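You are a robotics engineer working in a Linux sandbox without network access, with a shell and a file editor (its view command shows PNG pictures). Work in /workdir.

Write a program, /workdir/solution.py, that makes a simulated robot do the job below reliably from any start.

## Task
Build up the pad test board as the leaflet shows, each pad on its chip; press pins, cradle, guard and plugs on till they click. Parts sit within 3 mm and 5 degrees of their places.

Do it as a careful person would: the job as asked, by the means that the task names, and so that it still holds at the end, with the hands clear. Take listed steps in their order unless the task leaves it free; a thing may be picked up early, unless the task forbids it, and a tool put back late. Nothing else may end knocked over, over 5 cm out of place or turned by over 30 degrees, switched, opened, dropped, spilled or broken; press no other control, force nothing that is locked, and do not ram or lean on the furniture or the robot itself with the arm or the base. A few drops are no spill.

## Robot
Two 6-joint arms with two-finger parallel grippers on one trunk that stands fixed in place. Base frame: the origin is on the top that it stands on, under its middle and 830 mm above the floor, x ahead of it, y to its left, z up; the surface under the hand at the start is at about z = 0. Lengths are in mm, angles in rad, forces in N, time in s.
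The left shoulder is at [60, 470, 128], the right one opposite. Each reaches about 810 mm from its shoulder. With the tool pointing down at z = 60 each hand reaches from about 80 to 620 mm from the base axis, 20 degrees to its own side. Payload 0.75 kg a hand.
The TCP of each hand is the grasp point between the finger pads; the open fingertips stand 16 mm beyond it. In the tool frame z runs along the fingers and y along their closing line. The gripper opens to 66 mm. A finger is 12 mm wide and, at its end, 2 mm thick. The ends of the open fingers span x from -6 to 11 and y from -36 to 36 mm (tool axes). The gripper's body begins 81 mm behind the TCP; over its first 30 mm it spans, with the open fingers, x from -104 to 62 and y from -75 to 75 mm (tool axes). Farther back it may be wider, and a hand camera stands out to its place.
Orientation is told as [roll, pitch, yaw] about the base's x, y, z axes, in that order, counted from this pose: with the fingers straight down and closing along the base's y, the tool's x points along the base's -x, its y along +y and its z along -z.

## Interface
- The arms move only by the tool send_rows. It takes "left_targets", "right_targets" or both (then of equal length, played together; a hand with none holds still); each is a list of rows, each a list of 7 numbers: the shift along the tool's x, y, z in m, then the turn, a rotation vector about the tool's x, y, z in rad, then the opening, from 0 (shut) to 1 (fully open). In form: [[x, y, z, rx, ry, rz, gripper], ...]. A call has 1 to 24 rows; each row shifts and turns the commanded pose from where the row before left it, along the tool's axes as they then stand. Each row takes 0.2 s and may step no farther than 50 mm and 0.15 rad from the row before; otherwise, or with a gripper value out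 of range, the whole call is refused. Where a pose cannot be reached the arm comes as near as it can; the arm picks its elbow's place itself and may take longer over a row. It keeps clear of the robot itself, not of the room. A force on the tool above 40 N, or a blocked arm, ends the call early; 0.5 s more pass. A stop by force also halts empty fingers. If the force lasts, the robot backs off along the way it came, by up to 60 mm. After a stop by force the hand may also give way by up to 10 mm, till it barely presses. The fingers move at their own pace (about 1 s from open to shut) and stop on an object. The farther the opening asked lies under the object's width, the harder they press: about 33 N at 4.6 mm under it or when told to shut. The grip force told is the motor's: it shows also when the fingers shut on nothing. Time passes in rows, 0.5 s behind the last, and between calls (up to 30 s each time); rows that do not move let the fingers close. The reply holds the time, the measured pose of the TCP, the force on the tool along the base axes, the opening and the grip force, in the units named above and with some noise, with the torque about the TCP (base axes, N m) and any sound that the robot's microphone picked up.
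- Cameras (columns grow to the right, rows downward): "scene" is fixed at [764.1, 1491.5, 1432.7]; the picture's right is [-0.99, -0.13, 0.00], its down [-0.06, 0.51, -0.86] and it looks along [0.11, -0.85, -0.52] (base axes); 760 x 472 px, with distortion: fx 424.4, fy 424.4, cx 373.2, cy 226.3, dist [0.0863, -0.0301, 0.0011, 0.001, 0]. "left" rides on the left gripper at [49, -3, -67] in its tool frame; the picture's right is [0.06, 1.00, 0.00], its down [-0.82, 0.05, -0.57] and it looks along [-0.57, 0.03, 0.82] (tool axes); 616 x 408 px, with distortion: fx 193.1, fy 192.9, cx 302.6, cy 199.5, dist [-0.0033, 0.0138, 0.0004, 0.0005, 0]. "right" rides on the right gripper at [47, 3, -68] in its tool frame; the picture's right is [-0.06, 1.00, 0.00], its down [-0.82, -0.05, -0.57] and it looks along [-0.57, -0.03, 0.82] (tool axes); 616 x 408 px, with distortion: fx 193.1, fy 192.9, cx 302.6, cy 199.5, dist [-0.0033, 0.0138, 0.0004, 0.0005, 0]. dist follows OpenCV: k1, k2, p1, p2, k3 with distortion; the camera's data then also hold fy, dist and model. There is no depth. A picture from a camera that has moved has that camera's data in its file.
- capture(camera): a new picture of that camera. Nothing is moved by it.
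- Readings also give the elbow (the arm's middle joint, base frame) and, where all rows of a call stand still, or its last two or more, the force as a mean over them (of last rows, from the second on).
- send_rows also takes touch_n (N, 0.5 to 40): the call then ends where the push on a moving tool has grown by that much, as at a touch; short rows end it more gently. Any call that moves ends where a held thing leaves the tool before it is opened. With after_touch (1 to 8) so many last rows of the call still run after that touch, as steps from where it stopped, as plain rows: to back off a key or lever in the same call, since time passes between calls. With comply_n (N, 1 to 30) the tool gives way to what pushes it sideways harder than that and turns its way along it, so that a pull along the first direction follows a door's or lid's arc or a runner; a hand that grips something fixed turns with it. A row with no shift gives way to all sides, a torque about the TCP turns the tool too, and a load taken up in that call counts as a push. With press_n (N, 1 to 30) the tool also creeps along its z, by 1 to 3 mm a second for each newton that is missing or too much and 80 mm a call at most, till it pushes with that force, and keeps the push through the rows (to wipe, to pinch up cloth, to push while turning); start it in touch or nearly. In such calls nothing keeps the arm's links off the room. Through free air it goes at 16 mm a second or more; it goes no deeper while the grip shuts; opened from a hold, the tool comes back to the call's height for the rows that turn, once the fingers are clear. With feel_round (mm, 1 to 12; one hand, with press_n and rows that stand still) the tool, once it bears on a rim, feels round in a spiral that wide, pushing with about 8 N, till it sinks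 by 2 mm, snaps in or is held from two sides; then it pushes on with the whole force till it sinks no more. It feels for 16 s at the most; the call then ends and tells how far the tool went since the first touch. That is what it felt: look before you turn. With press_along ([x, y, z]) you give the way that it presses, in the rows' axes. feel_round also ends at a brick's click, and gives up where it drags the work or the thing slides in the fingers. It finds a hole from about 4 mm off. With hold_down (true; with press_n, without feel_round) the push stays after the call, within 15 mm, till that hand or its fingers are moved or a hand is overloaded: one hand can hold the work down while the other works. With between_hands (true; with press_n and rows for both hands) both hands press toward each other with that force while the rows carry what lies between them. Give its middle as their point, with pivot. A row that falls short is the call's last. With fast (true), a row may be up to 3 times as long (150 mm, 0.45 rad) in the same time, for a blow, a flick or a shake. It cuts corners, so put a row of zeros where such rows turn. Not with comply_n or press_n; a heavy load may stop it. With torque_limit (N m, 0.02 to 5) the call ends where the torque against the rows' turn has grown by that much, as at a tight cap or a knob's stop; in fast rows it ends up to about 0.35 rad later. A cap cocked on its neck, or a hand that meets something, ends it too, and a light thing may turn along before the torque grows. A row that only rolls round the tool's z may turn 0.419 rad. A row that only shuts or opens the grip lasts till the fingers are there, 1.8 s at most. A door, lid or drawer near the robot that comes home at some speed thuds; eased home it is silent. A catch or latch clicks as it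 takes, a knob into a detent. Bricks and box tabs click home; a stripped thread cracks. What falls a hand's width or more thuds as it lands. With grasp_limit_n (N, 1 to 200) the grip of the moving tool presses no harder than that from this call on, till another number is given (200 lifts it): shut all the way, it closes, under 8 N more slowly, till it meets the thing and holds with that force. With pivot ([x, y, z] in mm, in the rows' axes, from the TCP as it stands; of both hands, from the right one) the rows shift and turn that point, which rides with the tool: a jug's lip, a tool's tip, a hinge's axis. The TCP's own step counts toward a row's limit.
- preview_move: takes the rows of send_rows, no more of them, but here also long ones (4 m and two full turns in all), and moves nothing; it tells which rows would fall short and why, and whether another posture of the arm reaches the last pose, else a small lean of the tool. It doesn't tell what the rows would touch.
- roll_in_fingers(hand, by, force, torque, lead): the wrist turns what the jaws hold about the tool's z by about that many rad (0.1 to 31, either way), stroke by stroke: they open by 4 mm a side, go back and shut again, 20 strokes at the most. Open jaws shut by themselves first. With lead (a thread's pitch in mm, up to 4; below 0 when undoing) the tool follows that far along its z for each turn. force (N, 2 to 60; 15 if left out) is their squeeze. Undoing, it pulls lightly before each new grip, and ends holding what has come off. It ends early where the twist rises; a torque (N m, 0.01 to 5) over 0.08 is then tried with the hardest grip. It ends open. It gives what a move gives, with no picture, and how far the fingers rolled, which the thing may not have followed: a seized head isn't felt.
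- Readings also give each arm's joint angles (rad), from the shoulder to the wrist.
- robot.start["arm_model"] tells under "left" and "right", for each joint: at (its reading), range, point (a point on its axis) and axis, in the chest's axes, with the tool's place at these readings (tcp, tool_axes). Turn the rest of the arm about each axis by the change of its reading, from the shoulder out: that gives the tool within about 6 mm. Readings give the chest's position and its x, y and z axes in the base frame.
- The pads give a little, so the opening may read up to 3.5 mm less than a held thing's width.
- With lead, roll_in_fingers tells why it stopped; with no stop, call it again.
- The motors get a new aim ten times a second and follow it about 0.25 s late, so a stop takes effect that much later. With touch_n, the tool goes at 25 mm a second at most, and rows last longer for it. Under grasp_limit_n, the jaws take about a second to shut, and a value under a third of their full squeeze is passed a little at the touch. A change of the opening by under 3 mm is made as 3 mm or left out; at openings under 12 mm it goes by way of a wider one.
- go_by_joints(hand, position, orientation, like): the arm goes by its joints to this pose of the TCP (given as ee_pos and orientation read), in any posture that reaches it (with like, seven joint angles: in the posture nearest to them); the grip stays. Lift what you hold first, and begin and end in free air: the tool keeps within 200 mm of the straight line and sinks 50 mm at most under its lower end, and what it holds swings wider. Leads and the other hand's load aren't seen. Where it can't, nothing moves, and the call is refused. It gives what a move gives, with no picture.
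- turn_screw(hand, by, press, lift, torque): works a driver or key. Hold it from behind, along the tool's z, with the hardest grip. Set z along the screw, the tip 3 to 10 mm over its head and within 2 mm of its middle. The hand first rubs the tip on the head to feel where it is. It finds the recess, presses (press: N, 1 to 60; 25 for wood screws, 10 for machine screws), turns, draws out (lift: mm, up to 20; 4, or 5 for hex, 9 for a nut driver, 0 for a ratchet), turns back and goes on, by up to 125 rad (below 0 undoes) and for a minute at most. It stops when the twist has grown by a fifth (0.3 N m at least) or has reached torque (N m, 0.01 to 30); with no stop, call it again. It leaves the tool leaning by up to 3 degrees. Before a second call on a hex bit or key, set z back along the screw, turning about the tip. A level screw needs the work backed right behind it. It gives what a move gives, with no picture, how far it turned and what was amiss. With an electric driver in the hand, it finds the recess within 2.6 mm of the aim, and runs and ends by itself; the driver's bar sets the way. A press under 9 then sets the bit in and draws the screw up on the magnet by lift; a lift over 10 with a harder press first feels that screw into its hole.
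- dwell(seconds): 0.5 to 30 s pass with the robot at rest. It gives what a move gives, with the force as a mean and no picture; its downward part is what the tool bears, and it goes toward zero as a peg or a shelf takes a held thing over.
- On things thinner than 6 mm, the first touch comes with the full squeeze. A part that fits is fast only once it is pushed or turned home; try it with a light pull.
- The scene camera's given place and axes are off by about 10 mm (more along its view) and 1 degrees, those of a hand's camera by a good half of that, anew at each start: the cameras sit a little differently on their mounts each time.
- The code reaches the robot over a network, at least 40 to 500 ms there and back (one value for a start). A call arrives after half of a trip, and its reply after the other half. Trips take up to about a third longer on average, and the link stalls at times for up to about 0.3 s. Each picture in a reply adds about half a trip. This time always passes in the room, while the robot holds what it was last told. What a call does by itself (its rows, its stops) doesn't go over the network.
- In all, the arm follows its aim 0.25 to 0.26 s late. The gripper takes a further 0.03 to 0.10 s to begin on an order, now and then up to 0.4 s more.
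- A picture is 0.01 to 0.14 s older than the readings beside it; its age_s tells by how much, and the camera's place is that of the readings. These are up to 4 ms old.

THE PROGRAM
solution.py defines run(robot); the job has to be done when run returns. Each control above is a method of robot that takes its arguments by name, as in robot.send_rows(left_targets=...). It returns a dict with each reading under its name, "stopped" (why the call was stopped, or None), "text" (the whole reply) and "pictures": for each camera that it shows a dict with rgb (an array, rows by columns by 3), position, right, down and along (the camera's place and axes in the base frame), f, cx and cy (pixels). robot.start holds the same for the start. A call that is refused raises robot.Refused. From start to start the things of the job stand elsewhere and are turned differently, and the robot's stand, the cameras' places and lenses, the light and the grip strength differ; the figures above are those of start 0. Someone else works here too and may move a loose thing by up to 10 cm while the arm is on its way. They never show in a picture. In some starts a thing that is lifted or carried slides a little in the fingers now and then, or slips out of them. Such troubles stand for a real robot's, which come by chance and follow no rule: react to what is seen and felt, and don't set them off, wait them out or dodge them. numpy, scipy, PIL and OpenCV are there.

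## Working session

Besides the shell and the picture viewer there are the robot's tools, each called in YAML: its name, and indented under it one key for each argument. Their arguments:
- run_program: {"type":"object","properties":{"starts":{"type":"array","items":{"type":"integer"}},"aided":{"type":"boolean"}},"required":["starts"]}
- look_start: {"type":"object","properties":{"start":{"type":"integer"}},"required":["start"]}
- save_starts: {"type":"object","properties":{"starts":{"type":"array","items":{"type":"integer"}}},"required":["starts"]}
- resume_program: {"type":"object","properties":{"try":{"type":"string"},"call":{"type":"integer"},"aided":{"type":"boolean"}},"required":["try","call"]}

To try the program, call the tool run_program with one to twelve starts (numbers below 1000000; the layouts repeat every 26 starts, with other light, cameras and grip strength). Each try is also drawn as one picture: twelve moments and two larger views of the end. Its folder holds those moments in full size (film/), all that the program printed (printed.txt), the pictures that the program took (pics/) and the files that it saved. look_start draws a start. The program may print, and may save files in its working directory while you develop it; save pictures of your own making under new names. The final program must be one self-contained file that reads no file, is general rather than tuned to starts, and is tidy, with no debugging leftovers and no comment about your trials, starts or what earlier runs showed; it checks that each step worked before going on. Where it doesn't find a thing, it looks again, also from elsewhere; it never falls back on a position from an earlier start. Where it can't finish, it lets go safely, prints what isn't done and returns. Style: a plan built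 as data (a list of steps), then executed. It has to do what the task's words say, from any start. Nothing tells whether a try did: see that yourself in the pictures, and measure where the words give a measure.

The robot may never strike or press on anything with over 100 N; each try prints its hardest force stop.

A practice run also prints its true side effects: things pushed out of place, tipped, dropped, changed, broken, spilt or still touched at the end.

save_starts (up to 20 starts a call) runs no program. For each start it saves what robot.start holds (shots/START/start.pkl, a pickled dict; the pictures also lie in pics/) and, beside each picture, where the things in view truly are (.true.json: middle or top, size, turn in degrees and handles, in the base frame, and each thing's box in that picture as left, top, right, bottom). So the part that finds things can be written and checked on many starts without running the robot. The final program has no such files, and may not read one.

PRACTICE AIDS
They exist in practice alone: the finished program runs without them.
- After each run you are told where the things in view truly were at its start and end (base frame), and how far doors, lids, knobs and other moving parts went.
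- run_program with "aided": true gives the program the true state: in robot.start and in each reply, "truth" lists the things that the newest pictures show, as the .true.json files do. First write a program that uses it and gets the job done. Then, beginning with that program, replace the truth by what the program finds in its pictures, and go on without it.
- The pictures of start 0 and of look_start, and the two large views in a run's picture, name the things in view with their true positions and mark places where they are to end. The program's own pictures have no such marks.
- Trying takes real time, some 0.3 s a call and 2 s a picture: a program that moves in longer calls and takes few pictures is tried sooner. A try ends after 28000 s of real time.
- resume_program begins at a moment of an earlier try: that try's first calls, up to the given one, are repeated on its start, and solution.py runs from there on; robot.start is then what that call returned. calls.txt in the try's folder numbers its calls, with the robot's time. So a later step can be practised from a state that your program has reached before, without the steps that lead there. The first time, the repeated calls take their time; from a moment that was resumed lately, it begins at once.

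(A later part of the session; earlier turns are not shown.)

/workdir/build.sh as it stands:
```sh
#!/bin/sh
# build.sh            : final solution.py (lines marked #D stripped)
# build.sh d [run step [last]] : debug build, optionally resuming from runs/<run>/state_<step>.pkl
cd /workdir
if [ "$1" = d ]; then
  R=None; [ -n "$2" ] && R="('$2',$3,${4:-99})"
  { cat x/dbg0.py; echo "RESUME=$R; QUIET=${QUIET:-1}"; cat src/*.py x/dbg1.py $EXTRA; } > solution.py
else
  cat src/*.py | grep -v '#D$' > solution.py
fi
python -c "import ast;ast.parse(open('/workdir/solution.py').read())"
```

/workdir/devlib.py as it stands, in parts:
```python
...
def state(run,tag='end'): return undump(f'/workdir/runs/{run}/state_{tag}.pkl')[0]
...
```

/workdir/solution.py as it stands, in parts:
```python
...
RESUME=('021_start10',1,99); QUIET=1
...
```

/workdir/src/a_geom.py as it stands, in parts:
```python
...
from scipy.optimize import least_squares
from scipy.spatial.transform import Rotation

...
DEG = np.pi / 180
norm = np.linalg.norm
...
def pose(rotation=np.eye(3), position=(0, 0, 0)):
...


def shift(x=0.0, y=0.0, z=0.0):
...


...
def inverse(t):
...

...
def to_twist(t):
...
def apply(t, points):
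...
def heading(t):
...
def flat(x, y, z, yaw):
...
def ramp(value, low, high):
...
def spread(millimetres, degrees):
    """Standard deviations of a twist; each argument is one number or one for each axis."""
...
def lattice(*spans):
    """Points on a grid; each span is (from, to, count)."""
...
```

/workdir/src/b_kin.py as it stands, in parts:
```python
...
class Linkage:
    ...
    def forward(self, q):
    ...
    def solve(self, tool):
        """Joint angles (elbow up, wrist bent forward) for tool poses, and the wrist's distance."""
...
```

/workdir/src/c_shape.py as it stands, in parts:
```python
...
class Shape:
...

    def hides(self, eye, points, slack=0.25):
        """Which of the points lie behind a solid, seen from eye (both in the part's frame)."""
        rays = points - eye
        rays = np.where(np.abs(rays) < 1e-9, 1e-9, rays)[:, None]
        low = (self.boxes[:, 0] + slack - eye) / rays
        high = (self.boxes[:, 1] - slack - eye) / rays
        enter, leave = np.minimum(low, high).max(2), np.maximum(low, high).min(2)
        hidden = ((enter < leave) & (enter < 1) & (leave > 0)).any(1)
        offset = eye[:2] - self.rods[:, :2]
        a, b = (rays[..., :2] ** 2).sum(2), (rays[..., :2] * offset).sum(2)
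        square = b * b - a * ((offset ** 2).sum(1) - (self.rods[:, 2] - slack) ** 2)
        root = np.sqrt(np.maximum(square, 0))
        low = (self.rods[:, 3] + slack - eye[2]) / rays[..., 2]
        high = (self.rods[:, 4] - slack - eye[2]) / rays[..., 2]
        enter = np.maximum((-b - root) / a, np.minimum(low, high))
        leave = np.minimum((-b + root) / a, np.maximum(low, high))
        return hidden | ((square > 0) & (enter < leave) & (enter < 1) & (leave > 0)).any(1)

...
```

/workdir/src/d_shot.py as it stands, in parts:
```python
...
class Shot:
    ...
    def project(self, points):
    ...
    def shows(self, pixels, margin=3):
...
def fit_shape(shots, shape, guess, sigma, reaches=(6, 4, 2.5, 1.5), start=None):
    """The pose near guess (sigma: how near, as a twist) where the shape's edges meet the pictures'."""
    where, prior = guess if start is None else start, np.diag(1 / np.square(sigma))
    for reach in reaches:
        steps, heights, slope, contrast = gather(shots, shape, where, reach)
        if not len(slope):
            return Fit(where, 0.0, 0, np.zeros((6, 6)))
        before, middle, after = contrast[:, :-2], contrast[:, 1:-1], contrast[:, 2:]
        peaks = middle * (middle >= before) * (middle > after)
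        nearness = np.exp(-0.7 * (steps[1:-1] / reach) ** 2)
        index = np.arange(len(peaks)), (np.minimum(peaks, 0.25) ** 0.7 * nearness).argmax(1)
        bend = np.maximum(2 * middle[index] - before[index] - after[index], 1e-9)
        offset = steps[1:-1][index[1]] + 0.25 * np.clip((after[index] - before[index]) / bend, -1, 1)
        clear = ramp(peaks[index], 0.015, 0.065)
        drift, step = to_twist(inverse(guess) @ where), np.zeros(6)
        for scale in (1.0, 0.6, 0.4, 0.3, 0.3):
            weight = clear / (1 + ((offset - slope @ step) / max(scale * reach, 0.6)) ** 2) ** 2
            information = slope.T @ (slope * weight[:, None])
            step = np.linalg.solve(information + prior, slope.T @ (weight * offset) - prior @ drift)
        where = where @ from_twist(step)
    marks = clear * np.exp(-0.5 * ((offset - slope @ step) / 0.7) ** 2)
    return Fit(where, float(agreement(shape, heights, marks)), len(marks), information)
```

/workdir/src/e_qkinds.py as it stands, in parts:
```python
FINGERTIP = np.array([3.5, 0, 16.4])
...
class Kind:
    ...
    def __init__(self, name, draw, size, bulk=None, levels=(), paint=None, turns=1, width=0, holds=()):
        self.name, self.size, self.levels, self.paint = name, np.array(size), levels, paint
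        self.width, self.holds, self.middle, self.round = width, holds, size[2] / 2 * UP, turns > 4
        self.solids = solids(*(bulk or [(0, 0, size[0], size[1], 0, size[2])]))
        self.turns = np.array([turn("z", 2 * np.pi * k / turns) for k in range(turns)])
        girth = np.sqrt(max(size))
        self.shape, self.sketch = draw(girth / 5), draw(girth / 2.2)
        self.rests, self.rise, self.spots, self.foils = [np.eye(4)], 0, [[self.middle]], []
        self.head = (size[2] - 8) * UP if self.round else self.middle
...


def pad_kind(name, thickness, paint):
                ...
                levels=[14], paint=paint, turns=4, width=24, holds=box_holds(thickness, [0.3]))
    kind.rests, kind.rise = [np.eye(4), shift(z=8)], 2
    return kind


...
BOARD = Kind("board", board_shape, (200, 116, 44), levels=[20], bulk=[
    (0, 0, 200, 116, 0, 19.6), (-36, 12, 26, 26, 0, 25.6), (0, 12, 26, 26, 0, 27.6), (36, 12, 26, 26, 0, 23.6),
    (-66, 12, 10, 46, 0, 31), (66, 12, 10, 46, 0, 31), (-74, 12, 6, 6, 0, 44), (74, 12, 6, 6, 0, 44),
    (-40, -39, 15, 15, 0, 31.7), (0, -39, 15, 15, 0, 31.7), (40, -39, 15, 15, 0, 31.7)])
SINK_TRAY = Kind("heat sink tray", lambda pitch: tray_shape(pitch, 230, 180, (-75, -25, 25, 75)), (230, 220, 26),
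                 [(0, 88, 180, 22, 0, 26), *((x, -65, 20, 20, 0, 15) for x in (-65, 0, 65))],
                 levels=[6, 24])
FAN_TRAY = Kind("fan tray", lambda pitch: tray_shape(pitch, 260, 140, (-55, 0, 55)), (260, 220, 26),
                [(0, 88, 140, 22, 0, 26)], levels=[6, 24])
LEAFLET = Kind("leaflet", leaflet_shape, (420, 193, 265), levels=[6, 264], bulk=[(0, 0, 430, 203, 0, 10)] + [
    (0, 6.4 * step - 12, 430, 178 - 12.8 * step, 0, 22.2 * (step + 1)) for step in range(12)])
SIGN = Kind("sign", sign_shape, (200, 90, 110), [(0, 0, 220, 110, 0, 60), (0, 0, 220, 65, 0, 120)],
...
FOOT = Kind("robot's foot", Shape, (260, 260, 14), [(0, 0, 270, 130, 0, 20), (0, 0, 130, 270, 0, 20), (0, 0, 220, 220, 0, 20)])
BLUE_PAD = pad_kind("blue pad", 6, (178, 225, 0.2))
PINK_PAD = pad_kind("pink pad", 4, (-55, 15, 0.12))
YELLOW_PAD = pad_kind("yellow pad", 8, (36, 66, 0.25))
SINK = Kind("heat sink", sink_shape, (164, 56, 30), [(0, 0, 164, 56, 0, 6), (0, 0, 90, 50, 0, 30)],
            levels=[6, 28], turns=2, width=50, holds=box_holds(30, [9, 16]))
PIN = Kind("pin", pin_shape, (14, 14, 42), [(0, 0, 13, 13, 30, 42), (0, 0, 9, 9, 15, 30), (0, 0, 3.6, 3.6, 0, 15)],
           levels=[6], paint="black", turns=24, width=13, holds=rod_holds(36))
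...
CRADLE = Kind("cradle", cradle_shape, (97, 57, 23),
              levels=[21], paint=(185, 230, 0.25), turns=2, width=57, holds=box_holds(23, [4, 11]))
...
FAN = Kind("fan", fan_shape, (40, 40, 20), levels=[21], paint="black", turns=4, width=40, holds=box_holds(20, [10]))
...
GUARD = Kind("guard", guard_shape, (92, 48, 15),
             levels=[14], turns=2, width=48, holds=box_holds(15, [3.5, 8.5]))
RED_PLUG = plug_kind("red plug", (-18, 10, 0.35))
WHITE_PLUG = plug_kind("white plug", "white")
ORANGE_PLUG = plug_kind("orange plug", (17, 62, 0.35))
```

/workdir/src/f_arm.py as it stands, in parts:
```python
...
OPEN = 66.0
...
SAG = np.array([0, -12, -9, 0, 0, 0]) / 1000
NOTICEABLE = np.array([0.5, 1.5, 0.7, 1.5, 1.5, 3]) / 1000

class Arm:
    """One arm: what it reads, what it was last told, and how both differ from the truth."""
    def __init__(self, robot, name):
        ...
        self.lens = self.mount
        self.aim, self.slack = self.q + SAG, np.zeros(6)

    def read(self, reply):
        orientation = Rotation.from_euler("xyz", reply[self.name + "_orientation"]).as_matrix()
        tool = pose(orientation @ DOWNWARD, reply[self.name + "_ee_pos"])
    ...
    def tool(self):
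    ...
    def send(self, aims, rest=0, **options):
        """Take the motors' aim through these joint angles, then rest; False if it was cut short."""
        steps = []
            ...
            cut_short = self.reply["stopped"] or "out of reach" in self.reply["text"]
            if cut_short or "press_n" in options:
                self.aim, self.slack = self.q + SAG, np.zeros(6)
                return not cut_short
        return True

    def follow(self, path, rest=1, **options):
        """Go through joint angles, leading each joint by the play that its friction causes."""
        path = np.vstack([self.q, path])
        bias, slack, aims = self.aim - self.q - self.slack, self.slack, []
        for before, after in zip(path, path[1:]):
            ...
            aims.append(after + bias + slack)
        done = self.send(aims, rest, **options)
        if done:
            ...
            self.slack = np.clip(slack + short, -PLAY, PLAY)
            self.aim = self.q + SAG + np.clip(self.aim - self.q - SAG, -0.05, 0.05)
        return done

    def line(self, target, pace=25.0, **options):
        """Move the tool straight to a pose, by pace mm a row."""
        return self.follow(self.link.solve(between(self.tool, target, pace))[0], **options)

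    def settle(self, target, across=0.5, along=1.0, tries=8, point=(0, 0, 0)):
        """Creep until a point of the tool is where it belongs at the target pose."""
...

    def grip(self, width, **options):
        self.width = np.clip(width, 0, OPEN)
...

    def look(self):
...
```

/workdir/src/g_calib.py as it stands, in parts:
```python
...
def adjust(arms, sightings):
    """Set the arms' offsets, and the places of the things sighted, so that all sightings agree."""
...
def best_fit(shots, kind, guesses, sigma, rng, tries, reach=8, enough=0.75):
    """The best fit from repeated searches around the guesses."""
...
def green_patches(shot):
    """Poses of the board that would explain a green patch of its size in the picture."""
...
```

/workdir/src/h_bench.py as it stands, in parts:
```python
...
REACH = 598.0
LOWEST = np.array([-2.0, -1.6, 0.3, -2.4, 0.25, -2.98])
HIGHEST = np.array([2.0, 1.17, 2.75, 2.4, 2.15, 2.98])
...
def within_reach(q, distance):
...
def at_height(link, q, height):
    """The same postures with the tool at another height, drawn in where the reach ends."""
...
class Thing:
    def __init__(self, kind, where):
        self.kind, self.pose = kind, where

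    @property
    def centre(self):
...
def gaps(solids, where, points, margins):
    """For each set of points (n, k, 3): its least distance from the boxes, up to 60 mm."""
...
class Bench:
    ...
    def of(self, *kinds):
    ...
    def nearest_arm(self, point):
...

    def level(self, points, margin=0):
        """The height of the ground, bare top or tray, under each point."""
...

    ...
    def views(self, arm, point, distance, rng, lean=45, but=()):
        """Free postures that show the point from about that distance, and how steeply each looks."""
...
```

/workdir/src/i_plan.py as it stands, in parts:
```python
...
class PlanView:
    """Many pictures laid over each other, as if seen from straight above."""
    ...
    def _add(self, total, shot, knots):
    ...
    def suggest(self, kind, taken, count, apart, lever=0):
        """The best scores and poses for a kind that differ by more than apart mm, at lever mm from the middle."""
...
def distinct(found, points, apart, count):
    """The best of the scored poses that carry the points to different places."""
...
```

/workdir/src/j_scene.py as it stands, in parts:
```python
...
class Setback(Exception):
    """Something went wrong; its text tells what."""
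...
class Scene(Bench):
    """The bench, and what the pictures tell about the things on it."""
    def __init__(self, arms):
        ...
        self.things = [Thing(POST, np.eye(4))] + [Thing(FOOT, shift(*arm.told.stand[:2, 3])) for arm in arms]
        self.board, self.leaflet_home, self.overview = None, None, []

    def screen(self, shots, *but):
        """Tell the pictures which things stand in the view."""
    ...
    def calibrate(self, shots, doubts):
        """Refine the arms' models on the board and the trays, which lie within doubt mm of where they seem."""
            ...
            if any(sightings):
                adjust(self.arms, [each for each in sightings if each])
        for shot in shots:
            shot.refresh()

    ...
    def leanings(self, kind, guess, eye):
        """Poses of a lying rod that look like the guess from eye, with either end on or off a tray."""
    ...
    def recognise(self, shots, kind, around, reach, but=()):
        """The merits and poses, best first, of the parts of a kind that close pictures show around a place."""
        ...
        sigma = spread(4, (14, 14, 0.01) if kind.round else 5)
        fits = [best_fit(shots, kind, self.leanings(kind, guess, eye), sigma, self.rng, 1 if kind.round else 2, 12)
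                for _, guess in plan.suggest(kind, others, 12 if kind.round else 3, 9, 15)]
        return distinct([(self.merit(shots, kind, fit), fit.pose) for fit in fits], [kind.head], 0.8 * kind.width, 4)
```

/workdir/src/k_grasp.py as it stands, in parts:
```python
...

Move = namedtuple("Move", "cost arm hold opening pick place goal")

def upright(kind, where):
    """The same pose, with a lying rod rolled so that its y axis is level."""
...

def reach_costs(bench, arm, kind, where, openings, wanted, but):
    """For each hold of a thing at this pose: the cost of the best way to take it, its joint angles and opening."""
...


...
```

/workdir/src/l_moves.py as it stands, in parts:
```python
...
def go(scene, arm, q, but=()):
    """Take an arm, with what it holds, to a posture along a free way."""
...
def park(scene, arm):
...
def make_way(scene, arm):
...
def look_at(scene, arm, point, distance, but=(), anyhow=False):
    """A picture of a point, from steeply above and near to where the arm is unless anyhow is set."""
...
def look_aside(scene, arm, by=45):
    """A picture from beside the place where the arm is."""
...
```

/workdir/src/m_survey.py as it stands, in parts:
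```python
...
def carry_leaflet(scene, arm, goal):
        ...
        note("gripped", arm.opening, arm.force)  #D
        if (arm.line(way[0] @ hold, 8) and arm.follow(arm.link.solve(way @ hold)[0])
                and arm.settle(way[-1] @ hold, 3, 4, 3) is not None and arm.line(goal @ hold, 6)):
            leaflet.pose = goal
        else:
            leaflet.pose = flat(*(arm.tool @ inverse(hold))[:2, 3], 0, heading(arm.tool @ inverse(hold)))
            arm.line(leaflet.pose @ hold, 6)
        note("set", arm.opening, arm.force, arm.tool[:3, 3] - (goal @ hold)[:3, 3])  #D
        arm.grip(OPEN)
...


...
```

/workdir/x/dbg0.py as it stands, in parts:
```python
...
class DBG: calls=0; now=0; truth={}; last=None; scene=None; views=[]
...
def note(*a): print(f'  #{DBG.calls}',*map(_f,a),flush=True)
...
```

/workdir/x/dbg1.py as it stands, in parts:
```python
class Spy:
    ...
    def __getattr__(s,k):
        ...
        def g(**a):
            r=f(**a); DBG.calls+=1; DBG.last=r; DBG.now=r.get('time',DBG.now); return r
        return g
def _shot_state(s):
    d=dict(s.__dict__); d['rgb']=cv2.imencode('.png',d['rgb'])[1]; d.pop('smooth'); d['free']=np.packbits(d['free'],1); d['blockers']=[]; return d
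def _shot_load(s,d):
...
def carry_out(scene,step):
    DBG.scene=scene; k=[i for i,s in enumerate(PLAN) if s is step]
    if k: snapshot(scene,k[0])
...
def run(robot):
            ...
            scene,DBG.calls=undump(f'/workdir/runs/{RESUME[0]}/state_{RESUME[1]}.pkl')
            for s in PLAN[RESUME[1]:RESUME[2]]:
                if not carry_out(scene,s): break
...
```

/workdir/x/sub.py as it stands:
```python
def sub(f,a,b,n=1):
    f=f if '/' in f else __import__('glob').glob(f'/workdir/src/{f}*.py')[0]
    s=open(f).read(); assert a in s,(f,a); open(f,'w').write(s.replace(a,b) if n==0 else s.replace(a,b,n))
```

```bash
cd /workdir
cat > src/n_stock.py <<'E'


# ---------------------------------------------------------------- taking stock

# The loose parts, those that are plainest to see first.
STOCK = {SINK: 1, CRADLE: 1, GUARD: 1, FAN: 2, BLUE_PAD: 1, YELLOW_PAD: 1, PINK_PAD: 1,
         RED_PLUG: 1, ORANGE_PLUG: 1, PIN: 4, WHITE_PLUG: 1}
SURE, LIKELY = 0.62, 0.42


def comb(scene, points, distance):
    """Pictures of many places, each taken by the nearer arm."""
    shots = []
    for arm in scene.arms:
        own = [point for point in points if scene.nearest_arm(point) is arm]
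        if own:
            make_way(scene, arm)
        while own:
            point = own.pop(norm(np.array(own) - arm.tool[:3, 3], axis=1).argmin())
            shots += look_at(scene, arm, point, distance)
    return shots


def best_shots(shots, point, count=3):
    """The pictures that show a place from nearest and most steeply."""
    def worth(shot):
        line = shot.camera[:3, 3] - point
        framed = shot.shows(shot.project(point + lattice((-25, 25, 3), (-25, 25, 3), (0, 0, 1)))).mean()
        return framed ** 2 * line[2] / norm(line) ** 2.5

    return sorted(shots, key=worth)[-count:]


def look_closely(scene, kind, point):
    arm = scene.nearest_arm(point)
    make_way(scene, arm)
    shots = look_at(scene, arm, point, 130 + max(kind.size) / 3)
    return shots and shots + look_aside(scene, arm)


def note_parts(scene, shots, centres, reach, kinds):
    """Add the missing parts that the pictures show around some places, with a closer look where in doubt."""
    plans = [PlanView(shots, centre[:2] - reach, centre[:2] + reach, 2, scene) for centre in centres]
    for kind in kinds:
        missing = STOCK[kind] - len(scene.of(kind))
        if missing <= 0:
            continue
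        hints = [each for plan in plans for each in plan.suggest(kind, scene.things, 12, 20)]
        hints = distinct(hints, [kind.middle], 20, 2 * missing + (8 if kind.round else 2))
        hints += [(0, where) for where in scene.rack_places(kind)]
        found = []
        for _, where in hints:
            point = apply(where, kind.middle)
            found += scene.recognise(best_shots(shots, point), kind, point, 6)
        note(kind.name, np.array([merit for merit, _ in distinct(found, [kind.head], 0.8 * kind.width, missing + 4)]))  #D
        for merit, where in distinct(found, [kind.head], 0.8 * kind.width, missing + 4):
            point = apply(where, kind.middle)
            if len(scene.of(kind)) == STOCK[kind] or merit < 0.1 or scene.taken(apply(where, kind.head)):
                continue
            if merit < SURE and (close := look_closely(scene, kind, point)):
                merit, where = max(scene.recognise(close, kind, point, 10), key=lambda pair: pair[0], default=(0, None))
                note(" closer", merit)  #D
            if merit > LIKELY and not scene.taken(apply(where, kind.head)):
                scene.things.append(Thing(kind, where))
                check_truth(scene.things[-1])  #D


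def take_stock(scene, kinds=tuple(STOCK), reach=270):
    """Go over the trays, the board and the top around them, and note where the parts lie."""
    grounds = scene.of(SINK_TRAY, FAN_TRAY, BOARD)
    points = [apply(tray.pose, point) for tray in grounds
              for point in lattice((60 - reach, reach - 60, 4), (80 - reach, reach - 80, 4), (10, 10, 1))
              if tray is not scene.board]
    shots = comb(scene, points + [scene.board.centre], 200)
    scene.calibrate(scene.overview + shots, (3,))
    note_parts(scene, shots, [ground.centre for ground in grounds], reach, kinds)


def find(scene, kind):
    """The loose parts of a kind; where none is known, they are looked for, first where the last one was lost."""
    if not scene.loose(kind) and scene.last_seen is not None:
        points = scene.last_seen * (1, 1, 0) + lattice((-65, 65, 2), (-65, 65, 2), (15, 15, 1))
        note_parts(scene, comb(scene, [*points, points.mean(0)], 190), [scene.last_seen], 150, [kind])
    scene.last_seen = None
    if not scene.loose(kind):
        take_stock(scene, [kind], scene.rng.uniform(260, 330))
    if not scene.loose(kind):
        raise Setback(f"no {kind.name} is to be seen")
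    return scene.loose(kind)
E
cat > src/o_mount.py <<'E'


# ---------------------------------------------------------------- picking up and setting down

def lose(scene, thing, reason):
    scene.things = [each for each in scene.things if each is not thing]
    scene.last_seen = thing.centre
    raise Setback(f"the {thing.kind.name} {reason}")


def approach(scene, thing, move):
    """Bring the open hand to just before a grasp, and look whether the part is there."""
    arm, kind = move.arm, thing.kind
    make_way(scene, arm)
    grasp = arm.link.forward(move.pick)
    back = 35 + max(kind.size) / 4
    for up, behind in ((10, back), (30, back), (50, back), (50, 20), (60, 0), (35, 0)):
        q, reach = arm.link.solve(shift(z=up) @ grasp @ shift(z=-behind))
        if within_reach(q, reach) and scene.room(arm, q, OPEN).min() > 4:
            break
    if arm.width != OPEN:
        arm.grip(OPEN)
    go(scene, arm, q)
    shots = look_aside(scene, arm)
    arm.follow([q])
    shots.append(arm.look())
    found = [each for each in scene.recognise(shots, kind, thing.centre, 15, [thing])
             if not scene.taken(apply(each[1], kind.head), [thing])]
    keep(shots, kind, found[0][1] if found else thing.pose)  #D
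    note("approach", kind.name, np.array([each[0] for each in found]))  #D
    if not found or found[0][0] < LIKELY - 0.1:
        lose(scene, thing, "isn't where it was")
    near = [each for each in found if each[0] > 0.7 * found[0][0]]
    thing.pose = min(near, key=lambda each: norm(apply(each[1], kind.head) - apply(thing.pose, kind.head)))[1]
    check_truth(thing)  #D


def take(scene, things, seat):
    """Pick up whichever of the things is easiest to bring to the seat; gives the move that this begins."""
    moves = [choose_move(scene, thing, seat) for thing in things]
    thing, move = min(zip(things, moves), key=lambda pair: pair[1].cost)
    for _ in range(3):
        note("move", thing.kind.name, move.arm.name, move.cost, move.goal is seat, move.opening)  #D
        if np.isinf(move.cost):
            raise Setback(f"the {thing.kind.name} can't be grasped")
        approach(scene, thing, move)
        planned, move = move, choose_move(scene, thing, seat, move)
        if np.isfinite(move.cost) and move.arm is planned.arm and np.abs(move.pick - planned.pick).max() < 0.5:
            break
    else:
        raise Setback(f"the {thing.kind.name} doesn't show clearly")
    arm, kind = move.arm, thing.kind
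    grasp = arm.link.forward(move.pick)
    arm.grip(move.opening)
    above = shift(z=20) @ grasp
    arm.line(above, 10)
    arm.settle(above, 0.8, 3, 5, FINGERTIP)
    arm.line(shift(z=5) @ grasp, 5)
    left = arm.lower(grasp, FINGERTIP, 9, -0.5)
    arm.relax()
    note("at", left, apply(inverse(grasp) @ arm.tool, FINGERTIP) - FINGERTIP, np.arccos(-grasp[2, 2]) / DEG)  #D
    if left > 4:
        arm.line(shift(z=40) @ grasp, 10)
        lose(scene, thing, "can't be got at")
    arm.grip(0, grasp_limit_n=kind.squeeze)
    miss = (inverse(arm.tool) @ grasp)[:3, 3] * (1, 0, 1)
    held = Thing(kind, shift(*miss) @ inverse(move.hold.pose))
    note("shut", arm.opening)  #D
    if not -4 < arm.opening - kind.width < 2.5:
        arm.grip(move.opening)
        arm.line(shift(z=40) @ grasp, 10)
        lose(scene, thing, "isn't between the fingers")
    scene.things.remove(thing)
    arm.load, scene.last_seen = held, thing.centre
    arm.line(shift(z=20) @ grasp, 5)
    check_load(scene, arm)
    return move


def check_load(scene, arm, shot=None):
    """Make sure that the hand still has its part, and see how that lies in the fingers."""
    load = arm.load
    if arm.opening < load.kind.width - 4.5:
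        arm.load = None
        raise Setback(f"the {load.kind.name} slipped out of the fingers")
    if shot:
        shot.blockers = []
        sigma = spread((1.2, 0.3, 1.2), (0.7, 3, 0.7))
        fit = best_fit([shot], load.kind, [shot.tool @ load.pose], sigma, scene.rng, 2, 8)
        if fit.score < 0.45:
            wider = best_fit([shot], load.kind, [shot.tool @ load.pose], 4 * sigma, scene.rng, 6, 24, 0.6)
            fit = wider if wider.score > fit.score + 0.12 else fit
        note("held", fit.score, fit.count, to_twist(inverse(shot.tool @ load.pose) @ fit.pose) / spread(1, 1))  #D
        keep([shot], load.kind, fit.pose)  #D
        if fit.score > 0.3:
            load.pose = inverse(shot.tool) @ fit.pose


def placing(scene, arm, where):
    """The pose, among those that are as good as this one, in which the hand can best leave its part."""
    kind = arm.load.kind
    load, arm.load = arm.load, None
    cost, q, _ = reach_costs(scene, arm, kind, where, [inverse(load.pose)], [kind.width + 6], (), slack=4)
    arm.load = load
    if np.isinf(cost[0]):
        raise Setback(f"the {kind.name} is held awkwardly")
    return arm.link.forward(q[0]) @ load.pose


def release(scene, arm, where):
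    """Let go of the part, which now lies at this pose, and draw the hand up and back."""
    thing = Thing(arm.load.kind, where)
    arm.relax()
    arm.grip(arm.opening + 7, grasp_limit_n=200)
    arm.load = None
    scene.things.append(thing)
    arm.line(shift(z=22) @ arm.tool, 5)
    return thing


def set_down(scene, arm, spot):
    spot = placing(scene, arm, spot)
    go(scene, arm, arm.link.solve(shift(z=15) @ spot @ inverse(arm.load.pose))[0])
    check_load(scene, arm, arm.look())
    target = placing(scene, arm, spot) @ inverse(arm.load.pose)
    arm.line(shift(z=6) @ target, 5)
    arm.lower(target, FINGERTIP, 7, 2)
    release(scene, arm, spot)


def put_by(scene, arm):
    """Lay down what the hand holds at the best free spot."""
    load, arm.load = arm.load, None
    spots = free_spots(scene, load, 40)
    costs = [reach_costs(scene, arm, load.kind, spot, [inverse(load.pose)], [load.kind.width + 6], ())[0][0] for spot in spots]
    arm.load = load
    if not np.isfinite(costs).any():
        raise Setback(f"there is no free spot for the {load.kind.name}")
    set_down(scene, arm, spots[np.argmin(costs)])


# ---------------------------------------------------------------- mounting parts

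# Where to try a part when it doesn't go in, in mm from where its place seems to be.
TRIALS = [(0, 0)] * 2 + [(radius * np.cos(angle), radius * np.sin(angle))
                         for radius, count in ((1.1, 6), (2.2, 8)) for angle in np.arange(count) * 2 * np.pi / count]


def see_board(scene, arm, shots):
    """Note where the pictures put the board with all that is mounted on it; True if they show it."""
    for shot in scene.screen(shots, scene.board, *scene.mounted):
        shot.blockers += [(arm.load.kind.shape, shot.tool @ arm.load.pose)] if arm.load else []
    fit = best_fit(shots, scene.assembly, [scene.board.pose], spread(2, 0.6), scene.rng, 2, 8, 0.55)
    note("board", fit.score, fit.count, to_twist(inverse(scene.board.pose) @ fit.pose) / spread(1, 1))  #D
    if fit.score > 0.42 and fit.count > 60:
        scene.place_board(fit.pose)
    return fit.score > 0.42


def find_board_again(scene, arm):
    """Look for a board that isn't where it was."""
    shots = [shot for _ in range(3) for shot in look_at(scene, arm, scene.board.centre, 330, [scene.board], True)]
    scene.screen(shots, scene.board, *scene.mounted)
    level = flat(*scene.board.pose[:2, 3], 0, heading(scene.board.pose))
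    guesses = [level] + [guess for shot in shots for guess in green_patches(shot)]
    fit = best_fit(shots, scene.assembly, guesses, spread((15, 15, 1), (0.3, 0.3, 5)), scene.rng, 6, 20, 0.55)
    note("board again", fit.score, to_twist(inverse(scene.board.pose) @ fit.pose) / spread(1, 1))  #D
    if fit.score > 0.4:
        scene.place_board(fit.pose)
    raise Setback("the board wasn't where it had been")


def see_seat(scene, arm, part, seat, shots):
    """The pose of a seat, given in the board's frame, by the pictures."""
    check_load(scene, arm, shots[-1])
    if not see_board(scene, arm, shots):
        find_board_again(scene, arm)
    for host in scene.of(part.host):
        fit = fit_shape(shots, host.kind.shape, host.pose, spread(0.6, 0.4), (2.5, 2, 1.5))
        note("host", fit.score, fit.count, to_twist(inverse(host.pose) @ fit.pose) / spread(1, 1))  #D
        return fit.pose @ inverse(host.seat) @ seat
    return scene.board.pose @ seat


def put_in(scene, arm, part):
    """Bring the held part over its seat, guide it in and push it home; gives whether it clicked."""
    seat = inverse(scene.board.pose) @ placing(scene, arm, scene.board.pose @ shift(*part.seat))
    hover = shift(z=part.entry + 18) @ scene.board.pose @ seat @ inverse(arm.load.pose)
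    go(scene, arm, arm.link.solve(hover)[0])
    check_load(scene, arm)
    shots = look_aside(scene, arm, 30 + part.kind.width / 2)
    arm.line(hover, 15)
    place = see_seat(scene, arm, part, seat, shots + [arm.look()])
    place = placing(scene, arm, place)
    seat = inverse(scene.board.pose) @ place
    seat = flat(*part.seat, heading(seat) if part.kind.round else np.round(heading(seat) / (np.pi / 2)) * np.pi / 2)
    clicks = arm.clicks
    for trial, offset in enumerate(TRIALS):
        for again in (True, False) if trial < 2 else (False,):
            target, point = shift(*offset) @ place @ inverse(arm.load.pose), arm.load.pose[:3, 3]
            start = shift(z=part.entry + 3.5) @ target
            arm.line(start, 5)
            done = arm.settle(start, 0.6 if again else 0.3, 1.5, 7, point)
            note("over", done, apply(arm.tool, point) - apply(start, point))  #D
            if again and part.kind.size[0] < 50:
                place = see_seat(scene, arm, part, seat, [arm.look()])
        left = arm.lower(target, point, 10, 1 if part.entry else -0.5)
        note("in", trial, left, apply(arm.tool, point) - apply(target, point))  #D
        if left < max(part.entry - 3.5, 2.5):
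            break
        arm.relax()
        check_load(scene, arm)
    else:
        arm.line(hover, 8)
        raise Setback(f"the {part.kind.name} doesn't go in")
    if part.push and arm.clicks == clicks:
        left = arm.lower(target, point, part.push, 6)
        note("pushed", left, arm.clicks - clicks, arm.force, apply(arm.tool, point) - apply(target, point))  #D
    check_load(scene, arm)
    return release(scene, arm, place), seat, arm.clicks > clicks


def see_mounted(scene, arm, thing, seat):
    """How the part lies in its seat: the twist from there, or None if it isn't near."""
    for step in (shift(z=25) @ arm.tool @ shift(z=-25), shift(z=25) @ arm.tool):
        q, reach = arm.link.solve(step)
        if within_reach(q, reach) and scene.room(arm, q, OPEN).min() > 3:
            arm.follow([q])
            break
    arm.grip(OPEN)
    shots = [arm.look()] + look_aside(scene, arm)
    see_board(scene, arm, shots)
    scene.screen(shots, thing)
    sigma = spread(1.5, (2, 2, 0.01) if thing.kind.round else 2)
    fit = best_fit(shots, thing.kind, [scene.board.pose @ seat], sigma, scene.rng, 3, 10, 0.6)
    keep(shots, thing.kind, fit.pose)  #D
    note("mounted", fit.score, fit.count, to_twist(inverse(scene.board.pose @ seat) @ fit.pose) / spread(1, 1))  #D
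    thing.pose = fit.pose
    return to_twist(inverse(scene.board.pose @ seat) @ fit.pose) if fit.score > 0.35 else None


def mount(scene, part):
    """Fetch a part and mount it on the board."""
    for _ in range(4):
        seat = scene.board.pose @ shift(*part.seat)
        move = take(scene, find(scene, part.kind), seat)
        if move.goal is seat:
            break
        set_down(scene, move.arm, move.goal)
    else:
        raise Setback(f"the {part.kind.name} can't be brought to its place")
    thing, seat, clicked = put_in(scene, move.arm, part)
    error = see_mounted(scene, move.arm, thing, seat)
    seated = error is not None and norm(error[:2]) < 2.2 and abs(error[2]) < 2.2 and abs(error[5]) < 3.5 * DEG
    if not (clicked or seated):
        raise Setback(f"the {part.kind.name} doesn't sit right")
    scene.add_mounted(thing, shift(*part.seat))
E
cat > src/z_plan.py <<'E'


# ---------------------------------------------------------------- the plan

# A part's seat is in the board's frame; entry is how far above it the part meets its guides, push the most
# force for its click (0: it is only laid in), host the part that it has to be lined up with.
Part = namedtuple("Part", "kind seat entry push host", defaults=[0, 0, None])
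Step = namedtuple("Step", "what action details", defaults=[()])


def mounting(what, *part):
    return Step(what, mount, [Part(*part)])


PLAN = [
    Step("find the board, the trays and the leaflet", get_bearings),
    Step("make room for the arms", set_leaflet_aside),
    Step("find the parts", take_stock),
    mounting("lay the blue pad on its chip", BLUE_PAD, (-36, 12, 25.6)),
    mounting("lay the pink pad on its chip", PINK_PAD, (0, 12, 27.6)),
    mounting("lay the yellow pad on its chip", YELLOW_PAD, (36, 12, 23.6)),
    mounting("set the heat sink on the pads", SINK, (0, 12, 31.6), 12.4),
    mounting("press the first pin in", PIN, (-66, -6, 22.6), 15, 30),
    mounting("press the second pin in", PIN, (66, 30, 22.6), 15, 30),
    mounting("press the third pin in", PIN, (66, -6, 22.6), 15, 30),
    mounting("press the fourth pin in", PIN, (-66, 30, 22.6), 15, 30),
    mounting("press the cradle on", CRADLE, (0, 12, 49.6), 12, 30),
    mounting("lay the first fan in", FAN, (-22, 12, 64.6), 8, 0, CRADLE),
    mounting("lay the second fan in", FAN, (22, 12, 64.6), 8, 0, CRADLE),
    mounting("press the guard on", GUARD, (0, 12, 72.6), 12, 30, CRADLE),
    mounting("press the red plug in", RED_PLUG, (-40, -39, 21.7), 10, 30),
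    mounting("press the white plug in", WHITE_PLUG, (0, -39, 21.7), 10, 30),
    mounting("press the orange plug in", ORANGE_PLUG, (40, -39, 21.7), 10, 30),
]
TIDYING = [
    Step("put the leaflet back", put_leaflet_back),
    Step("take the hands away", lambda scene: [park(scene, arm) for arm in scene.arms]),
]
ATTEMPTS = 6


def recover(scene):
    """After a setback: ease off, rise a little and lay down what a hand still holds."""
    for arm in scene.arms:
        arm.relax()
        if arm.tool[2, 3] < 130:
            arm.follow(at_height(arm.link, np.tile(arm.q, (4, 1)), arm.tool[2, 3] + np.linspace(8, 32, 4)))
        if arm.load:
            check_load(scene, arm)
            put_by(scene, arm)


def carry_out(scene, step):
    """Try a step until it has worked; False if it never did."""
    for attempt in range(ATTEMPTS):
        try:
            if attempt:
                recover(scene)
            step.action(scene, *step.details)
            return True
        except Setback as setback:
            print(f"{step.what}: {setback}")
    return False


def run(robot):
    scene = Scene([Arm(robot, name) for name in ("left", "right")])
    undone = list(PLAN)
    while undone and carry_out(scene, undone[0]):
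        undone.pop(0)
    undone += [step for step in [Step("lay down what is held", recover)] + TIDYING if not carry_out(scene, step)]
    print("not done: " + "; ".join(step.what for step in undone) if undone else "The board is built up.")
E
python - <<'E'
exec(open('x/sub.py').read())
# arm
sub('f_arm','NOTICEABLE =','STIFFNESS = np.array([200, 300, 400, 50, 150, 12]) * 1000\nNOTICEABLE =')
sub('f_arm','        self.aim, self.slack = self.q + SAG, np.zeros(6)\n\n    def read','        self.aim, self.slack = self.q + SAG, np.zeros(6)\n        self.unloaded, self.pushing = None, 0\n\n    def read')
sub('f_arm','''            if cut_short or "press_n" in options:
                self.aim, self.slack = self.q + SAG, np.zeros(6)
                return not cut_short
''','''            if cut_short:
                self.aim, self.slack, self.unloaded = self.q + SAG, np.zeros(6), None
                return False
''')
sub('f_arm','def follow(self, path, rest=1, **options):','def follow(self, path, rest=1, lean=0):')
sub('f_arm','bias, slack, aims = self.aim - self.q - self.slack, self.slack, []','bias, slack, aims = self.aim - self.q - self.slack + lean, self.slack, []')
sub('f_arm','done = self.send(aims, rest, **options)','done = self.send(aims, rest)')
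sub('f_arm','''            self.aim = self.q + SAG + np.clip(self.aim - self.q - SAG, -0.05, 0.05)
''','''            if self.unloaded is None:
                self.aim = self.q + SAG + np.clip(self.aim - self.q - SAG, -0.05, 0.05)
''')
sub('f_arm','pace=25.0, **options):','pace=25.0):')
sub('f_arm','pace))[0], **options)','pace))[0])')
sub('f_arm','    def grip(self','''    def lower(self, target, point, force, beyond):
        """Go straight down till a point of the tool is beyond mm past its place at the target, till something
        clicks, or till the tool leans with that force on what holds it up; gives the height that is left."""
        def left():
            return (apply(self.tool, point) - apply(target, point))[2]

        if self.unloaded is None:
            self.unloaded, self.pushing = self.aim - self.q - self.slack, 0
        clicks, short = self.clicks, 0
        for _ in range(45):
            height = left()
            if height < -beyond or self.clicks > clicks or self.pushing > force:
                break
            stride = np.clip(height + beyond + 0.3, 1, 1.8)
            here, goal = self.link.solve(np.array([shift(z=height - down) @ target for down in (0, stride)]))[0]
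            levers = self.link.levers(self.q, apply(self.tool, point))[0][:, 2]
            rate = 1 / (levers @ (levers / STIFFNESS))
            if not self.follow([goal], lean=-short * (rate * levers / STIFFNESS + (goal - here) / stride)):
                break
            short = left() - (height - stride)
            self.pushing = max(self.pushing + rate * short, 0)
            trace(self, left(), self.pushing, apply(self.tool, point) - apply(target, point), to_twist(inverse(target) @ self.tool)[3:] / DEG, self.force)  #D
        return left()

    def relax(self):
        """Take back the push that lower has built up."""
        if self.unloaded is not None:
            bias, self.unloaded = self.unloaded, None
            if self.pushing > 3:
                self.slack = np.zeros(6)
                self.send(np.linspace(self.aim, self.q + bias, 4)[1:], 1)

    def grip(self''')
# kinds
sub('e_qkinds','        self.rests, self.rise,','        self.squeeze, self.holes = 200, ()\n        self.rests, self.rise,')
sub('e_qkinds','kind.rests, kind.rise = [np.eye(4), shift(z=8)], 2','kind.rests, kind.rise, kind.squeeze = [np.eye(4), shift(z=8)], 2, 15')
sub('e_qkinds','\nLEAFLET = Kind','\nSINK_TRAY.holes = [(x, 88, 11) for x in (-75, -25, 25, 75)]\nFAN_TRAY.holes = [(x, 88, 16.3) for x in (-55, 0, 55)]\nLEAFLET = Kind')
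sub('c_shape','    def hides(self','''    def joined(self, other, offset, edges):
        """This shape with another one, shifted by offset, as part of it."""
        whole = copy.copy(self)
        whole.boxes = np.vstack([self.boxes, other.boxes + offset])
        whole.rods = np.vstack([self.rods, other.rods + np.r_[offset[:2], 0, offset[2], offset[2]]])
        return whole._add(other.points + offset, other.tangents) if edges else whole

    def hides(self''')
sub('h_bench','        self.kind, self.pose = kind, where\n','        self.kind, self.pose, self.seat = kind, where, None\n')
sub('h_bench','    def level(self, points','''    def on_top(self, points):
        """Which points lie among the things that stand on the top, and so on the top itself."""
        corners = np.vstack([apply(thing.pose, thing.kind.size * lattice((-0.5, 0.5, 2), (-0.5, 0.5, 2), (0, 0, 1)))
                             for thing in self.of(FOOT, BOARD, SINK_TRAY, FAN_TRAY)])
        return Delaunay(corners[:, :2]).find_simplex(points[..., :2]) >= 0

    def level(self, points''')
sub('a_geom','from scipy.spatial.transform','from scipy.spatial import Delaunay\nfrom scipy.spatial.transform')
sub('j_scene','''        self.board, self.leaflet_home, self.overview = None, None, []
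''','''        self.board, self.assembly, self.mounted = None, copy.copy(BOARD), []
        self.leaflet_home, self.last_seen, self.overview = None, None, []

    def loose(self, kind):
        return [thing for thing in self.of(kind) if thing not in self.mounted]

    def taken(self, point, but=()):
        """Whether a known part fills this point."""
        return any(gaps(thing.kind.solids, thing.pose, point[None, None], np.zeros(1))[0] < 1
                   for thing in self.things if thing.kind.holds and thing not in but)

    def rack_places(self, kind):
        """The poses in which rods of a kind stand in their rack."""
        trays = self.of(SINK_TRAY if kind is PIN else FAN_TRAY) if kind.round else []
        return [tray.pose @ shift(*hole) for tray in trays for hole in tray.kind.holes]

    def place_board(self, where):
        self.board.pose = where
        for thing in self.mounted:
            thing.pose = where @ thing.seat

    def add_mounted(self, thing, seat):
        thing.seat, kind, whole = seat, thing.kind, self.assembly
        self.mounted.append(thing)
        self.place_board(self.board.pose)
        whole.shape = whole.shape.joined(kind.shape, seat[:3, 3], not kind.round)
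        whole.sketch = whole.sketch.joined(kind.sketch, seat[:3, 3], not kind.round)
''')
sub('j_scene','''        fits = [best_fit(shots, kind, self.leanings(kind, guess, eye), sigma, self.rng, 1 if kind.round else 2, 12)
                for _, guess in plan.suggest(kind, others, 12 if kind.round else 3, 9, 15)]
''','''        guesses = [guess for _, guess in plan.suggest(kind, others, 10 if kind.round else 3, 9, 15)]
        guesses += [where for where in self.rack_places(kind) if norm(where[:2, 3] - around[:2]) < reach]
        fits = [best_fit(shots, kind, self.leanings(kind, guess, eye), sigma, self.rng, 1 if kind.round else 2, 12)
                for guess in guesses]
''')
sub('j_scene','''                adjust(self.arms, [each for each in sightings if each])
''','''                adjust(self.arms, [each for each in sightings if each])
                self.place_board(self.board.pose)
''')
sub('d_shot','''    where, prior = guess if start is None else start, np.diag(1 / np.square(sigma))
''','''    where, prior = guess if start is None else start, np.eye(6)
    prior[:3, 3:] = np.cross(np.eye(3), shape.points.mean(0)).T if shape else 0
    prior = prior.T @ np.diag(1 / np.square(sigma)) @ prior
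''')
# planner
s=open('src/k_grasp.py').read()
s=s[:s.index('def reach_costs')]+'''def reach_costs(bench, arm, kind, where, holds, openings, but, slack=2, near=None):
    """For each hold of a thing at this pose: the cost of the best way to take it, its joint angles and opening.

    slack is how far the hand may seem to cut into things; near is a posture to stay close to."""
    lying = kind.round and abs(where[2, 2]) < 0.95
    tools = upright(kind, where) @ (kind.turns[::12] if lying else kind.turns) @ np.array(holds)[:, None]
    q, reach = arm.link.solve(tools)
    cost = (np.square(ramp(np.minimum(q - LOWEST, HIGHEST - q), 0.3, 0)).sum(-1) + ramp(reach, 560, REACH)
            + 0.1 * np.square(q[..., 3]) + 0.02 * np.square(q[..., 5]) + (1 + tools[..., 2, 2]))
    cost += 0 if near is None else 2 * ramp(np.abs(q - near).max(-1), 0.2, 0.6)
    cost[~(within_reach(q, reach) & (tools[..., 2, 2] < -0.45 + 0.05 * (slack - 2)))] = np.inf
    cost = cost[..., None] + 0.6 * np.arange(len(openings))
    index = np.nonzero(np.isfinite(cost[..., 0]))
    for rank, opening in enumerate(openings if len(index[0]) else []):
        room = np.minimum(*(bench.room(arm, each, opening, but) for each in (
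            q[index], at_height(arm.link, q[index], tools[index][:, 2, 3] + 20))))
        room[:, 0] += 2.5
        cost[(*index, rank)] += np.where(room.min(1) < -slack, np.inf, 2 * np.square(np.maximum(1 - room / 3, 0)).sum(1))
    rows = np.arange(len(cost))
    turns, ranks = np.unravel_index(cost.reshape(len(cost), -1).argmin(1), cost.shape[1:])
    return cost[rows, turns, ranks], q[rows, turns], np.array(openings)[ranks]


def pick_costs(bench, arm, thing, where, near=None):
    kind = thing.kind
    openings = [min(kind.width + extra, OPEN) for extra in (12, 6)]
    cost, q, opening = reach_costs(bench, arm, kind, where, [hold.pose for hold in kind.holds], openings, [thing], near=near)
    return cost + [hold.cost for hold in kind.holds], q, opening


def place_costs(bench, arm, thing, where, wanted):
    kind, costs = thing.kind, np.full(len(wanted), np.inf)
    if np.any(wanted):
        holds = [hold.pose for hold, want in zip(kind.holds, wanted) if want]
        costs[wanted] = reach_costs(bench, arm, kind, where, holds, [kind.width + 6], [thing])[0]
    return costs


def cheapest(arm, thing, picks, places, goal):
    total = picks[0] + places
    k = total.argmin()
    return Move(total[k], arm, thing.kind.holds[k], picks[2][k], picks[1][k], goal)


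def free_spots(scene, thing, count):
    """Poses in which a thing could lie well clear of all others."""
    kind = thing.kind
    points = np.c_[scene.rng.uniform((60, -420), (760, 420), (1500, 2)), np.zeros(1500)]
    around = points[:, None] + lattice((-1, 1, 3), (-1, 1, 3), (0, 0, 1)) * (max(kind.size) / 2 + 12)
    levels = scene.level(around)
    good = (np.ptp(levels, axis=1) == 0) & (norm(points[:, :2] - scene.board.pose[:2, 3], axis=1) < 330)
    good &= scene.on_top(around).all(1)
    for other in scene.things:
        if other is not thing:
            good &= gaps(other.kind.solids, other.pose, around, np.zeros(9)) > 22
    return [flat(*point[:2], level, scene.rng.uniform(-np.pi, np.pi)) @ kind.rests[0]
            for point, level in list(zip(points[good], levels[good, 0]))[:count]]


def choose_move(scene, thing, seat, planned=None):
    """The best way to bring a thing to its seat, or else to a spot from where that is easy."""
    arms, detour = [planned.arm] if planned else scene.arms, 3.0
    final = np.array([hold.final for hold in thing.kind.holds])
    picks = {arm: pick_costs(scene, arm, thing, thing.pose, planned and planned.pick) for arm in arms}
    seats = {arm: place_costs(scene, arm, thing, seat, final) for arm in scene.arms}
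    best = min((cheapest(arm, thing, picks[arm], seats[arm], seat) for arm in arms), key=lambda move: move.cost)
    arms = [arm for arm in arms if picks[arm][0].min() + 2 * detour < best.cost]
    spots = [planned.goal] if planned and planned.goal is not seat else []
    for spot in spots + free_spots(scene, thing, 10 if spots else 60) if arms else []:
        onward = min((pick_costs(scene, arm, thing, spot)[0] + seats[arm]).min() for arm in scene.arms)
        for arm in arms if onward + detour < best.cost else []:
            move = cheapest(arm, thing, picks[arm], place_costs(scene, arm, thing, spot, np.isfinite(picks[arm][0])), spot)
            if move.cost + onward / 2 + detour < best.cost:
                best = move._replace(cost=move.cost + onward / 2 + detour)
    return best
'''
s=s.replace('"cost arm hold opening pick place goal"','"cost arm hold opening pick goal"')
open('src/k_grasp.py','w').write(s)
sub('m_survey','''        if (arm.line(way[0] @ hold, 8) and arm.follow(arm.link.solve(way @ hold)[0])
                and arm.settle(way[-1] @ hold, 3, 4, 3) is not None and arm.line(goal @ hold, 6)):
            leaflet.pose = goal
        else:
            leaflet.pose = flat(*(arm.tool @ inverse(hold))[:2, 3], 0, heading(arm.tool @ inverse(hold)))
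            arm.line(leaflet.pose @ hold, 6)
''','''        if arm.opening > 1 and arm.line(way[0] @ hold, 8) and arm.follow(arm.link.solve(way @ hold)[0]):
            arm.settle(way[-1] @ hold, 3, 4, 3)
        reached = arm.tool @ inverse(hold)
        leaflet.pose = flat(*reached[:2, 3], 0, heading(reached))
        if arm.opening > 1:
            arm.line(shift(z=6) @ leaflet.pose @ hold, 6)
            arm.lower(leaflet.pose @ hold, FINGERTIP, 6, 3)
            arm.relax()
''')
E
cat >> x/dbg0.py <<'E'
TN={'heat sink':'heat sink','cradle':'fan cradle','guard':'fan guard','fan':'cooling fan','pin':'push pin','pad':'gap pad','plug':'sensor plug'}
def check_truth(thing):
    n=thing.kind.name; n=TN.get(n) or TN[n.split()[-1]]; T=[np.array(t['centre']) for t in DBG.truth.get(n,[])]
    if T:
        e=min((thing.centre-t for t in T),key=np.linalg.norm); note('  truth',thing.kind.name,thing.centre,'err',e,'tilt',int(np.degrees(np.arccos(thing.pose[2,2].clip(-1,1)))),'!!!' if np.linalg.norm(e)>8 else '')
def keep(shots,kind,where): DBG.views.append((DBG.calls,kind,where,[copy.copy(s) for s in shots]))
def trace(arm,*a):
    with open('trace.txt','a') as f: print(f'#{DBG.calls}',*map(_f,a),file=f)
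E
python - <<'E'
exec(open('x/sub.py').read())
sub('x/dbg1.py',"DBG.now=r.get('time',DBG.now); return r","""DBG.now=r.get('time',DBG.now)
            for t in r.get('truth') or []:
                if 'size' in t: DBG.truth[t['name']]=[u for u in DBG.truth.get(t['name'],[]) if norm(np.subtract(u['centre'],t['centre']))>6]+[t]
            return r""")
sub('x/dbg1.py','for s in PLAN[RESUME[1]:RESUME[2]]:','for s in (PLAN+TIDYING)[RESUME[1]:RESUME[2]]:')
sub('x/dbg1.py','enumerate(PLAN)','enumerate(PLAN+TIDYING)')
sub('x/dbg1.py',"""            for s in (PLAN""","""            for a in scene.arms: a.__dict__={**dict(unloaded=None,pushing=0),**a.__dict__}
            for s in (PLAN""")
E
sed -i 's/^QUIET=.*//; s/if QUIET: print(.\\n.\*2100)/if QUIET: print(" "*2100+".")/' x/dbg1.py; tail -2 x/dbg1.py; ./build.sh d
```

```text
        if DBG.views: dump(DBG.views,'views.pkl')
    if QUIET: print(" "*2100+".")
```

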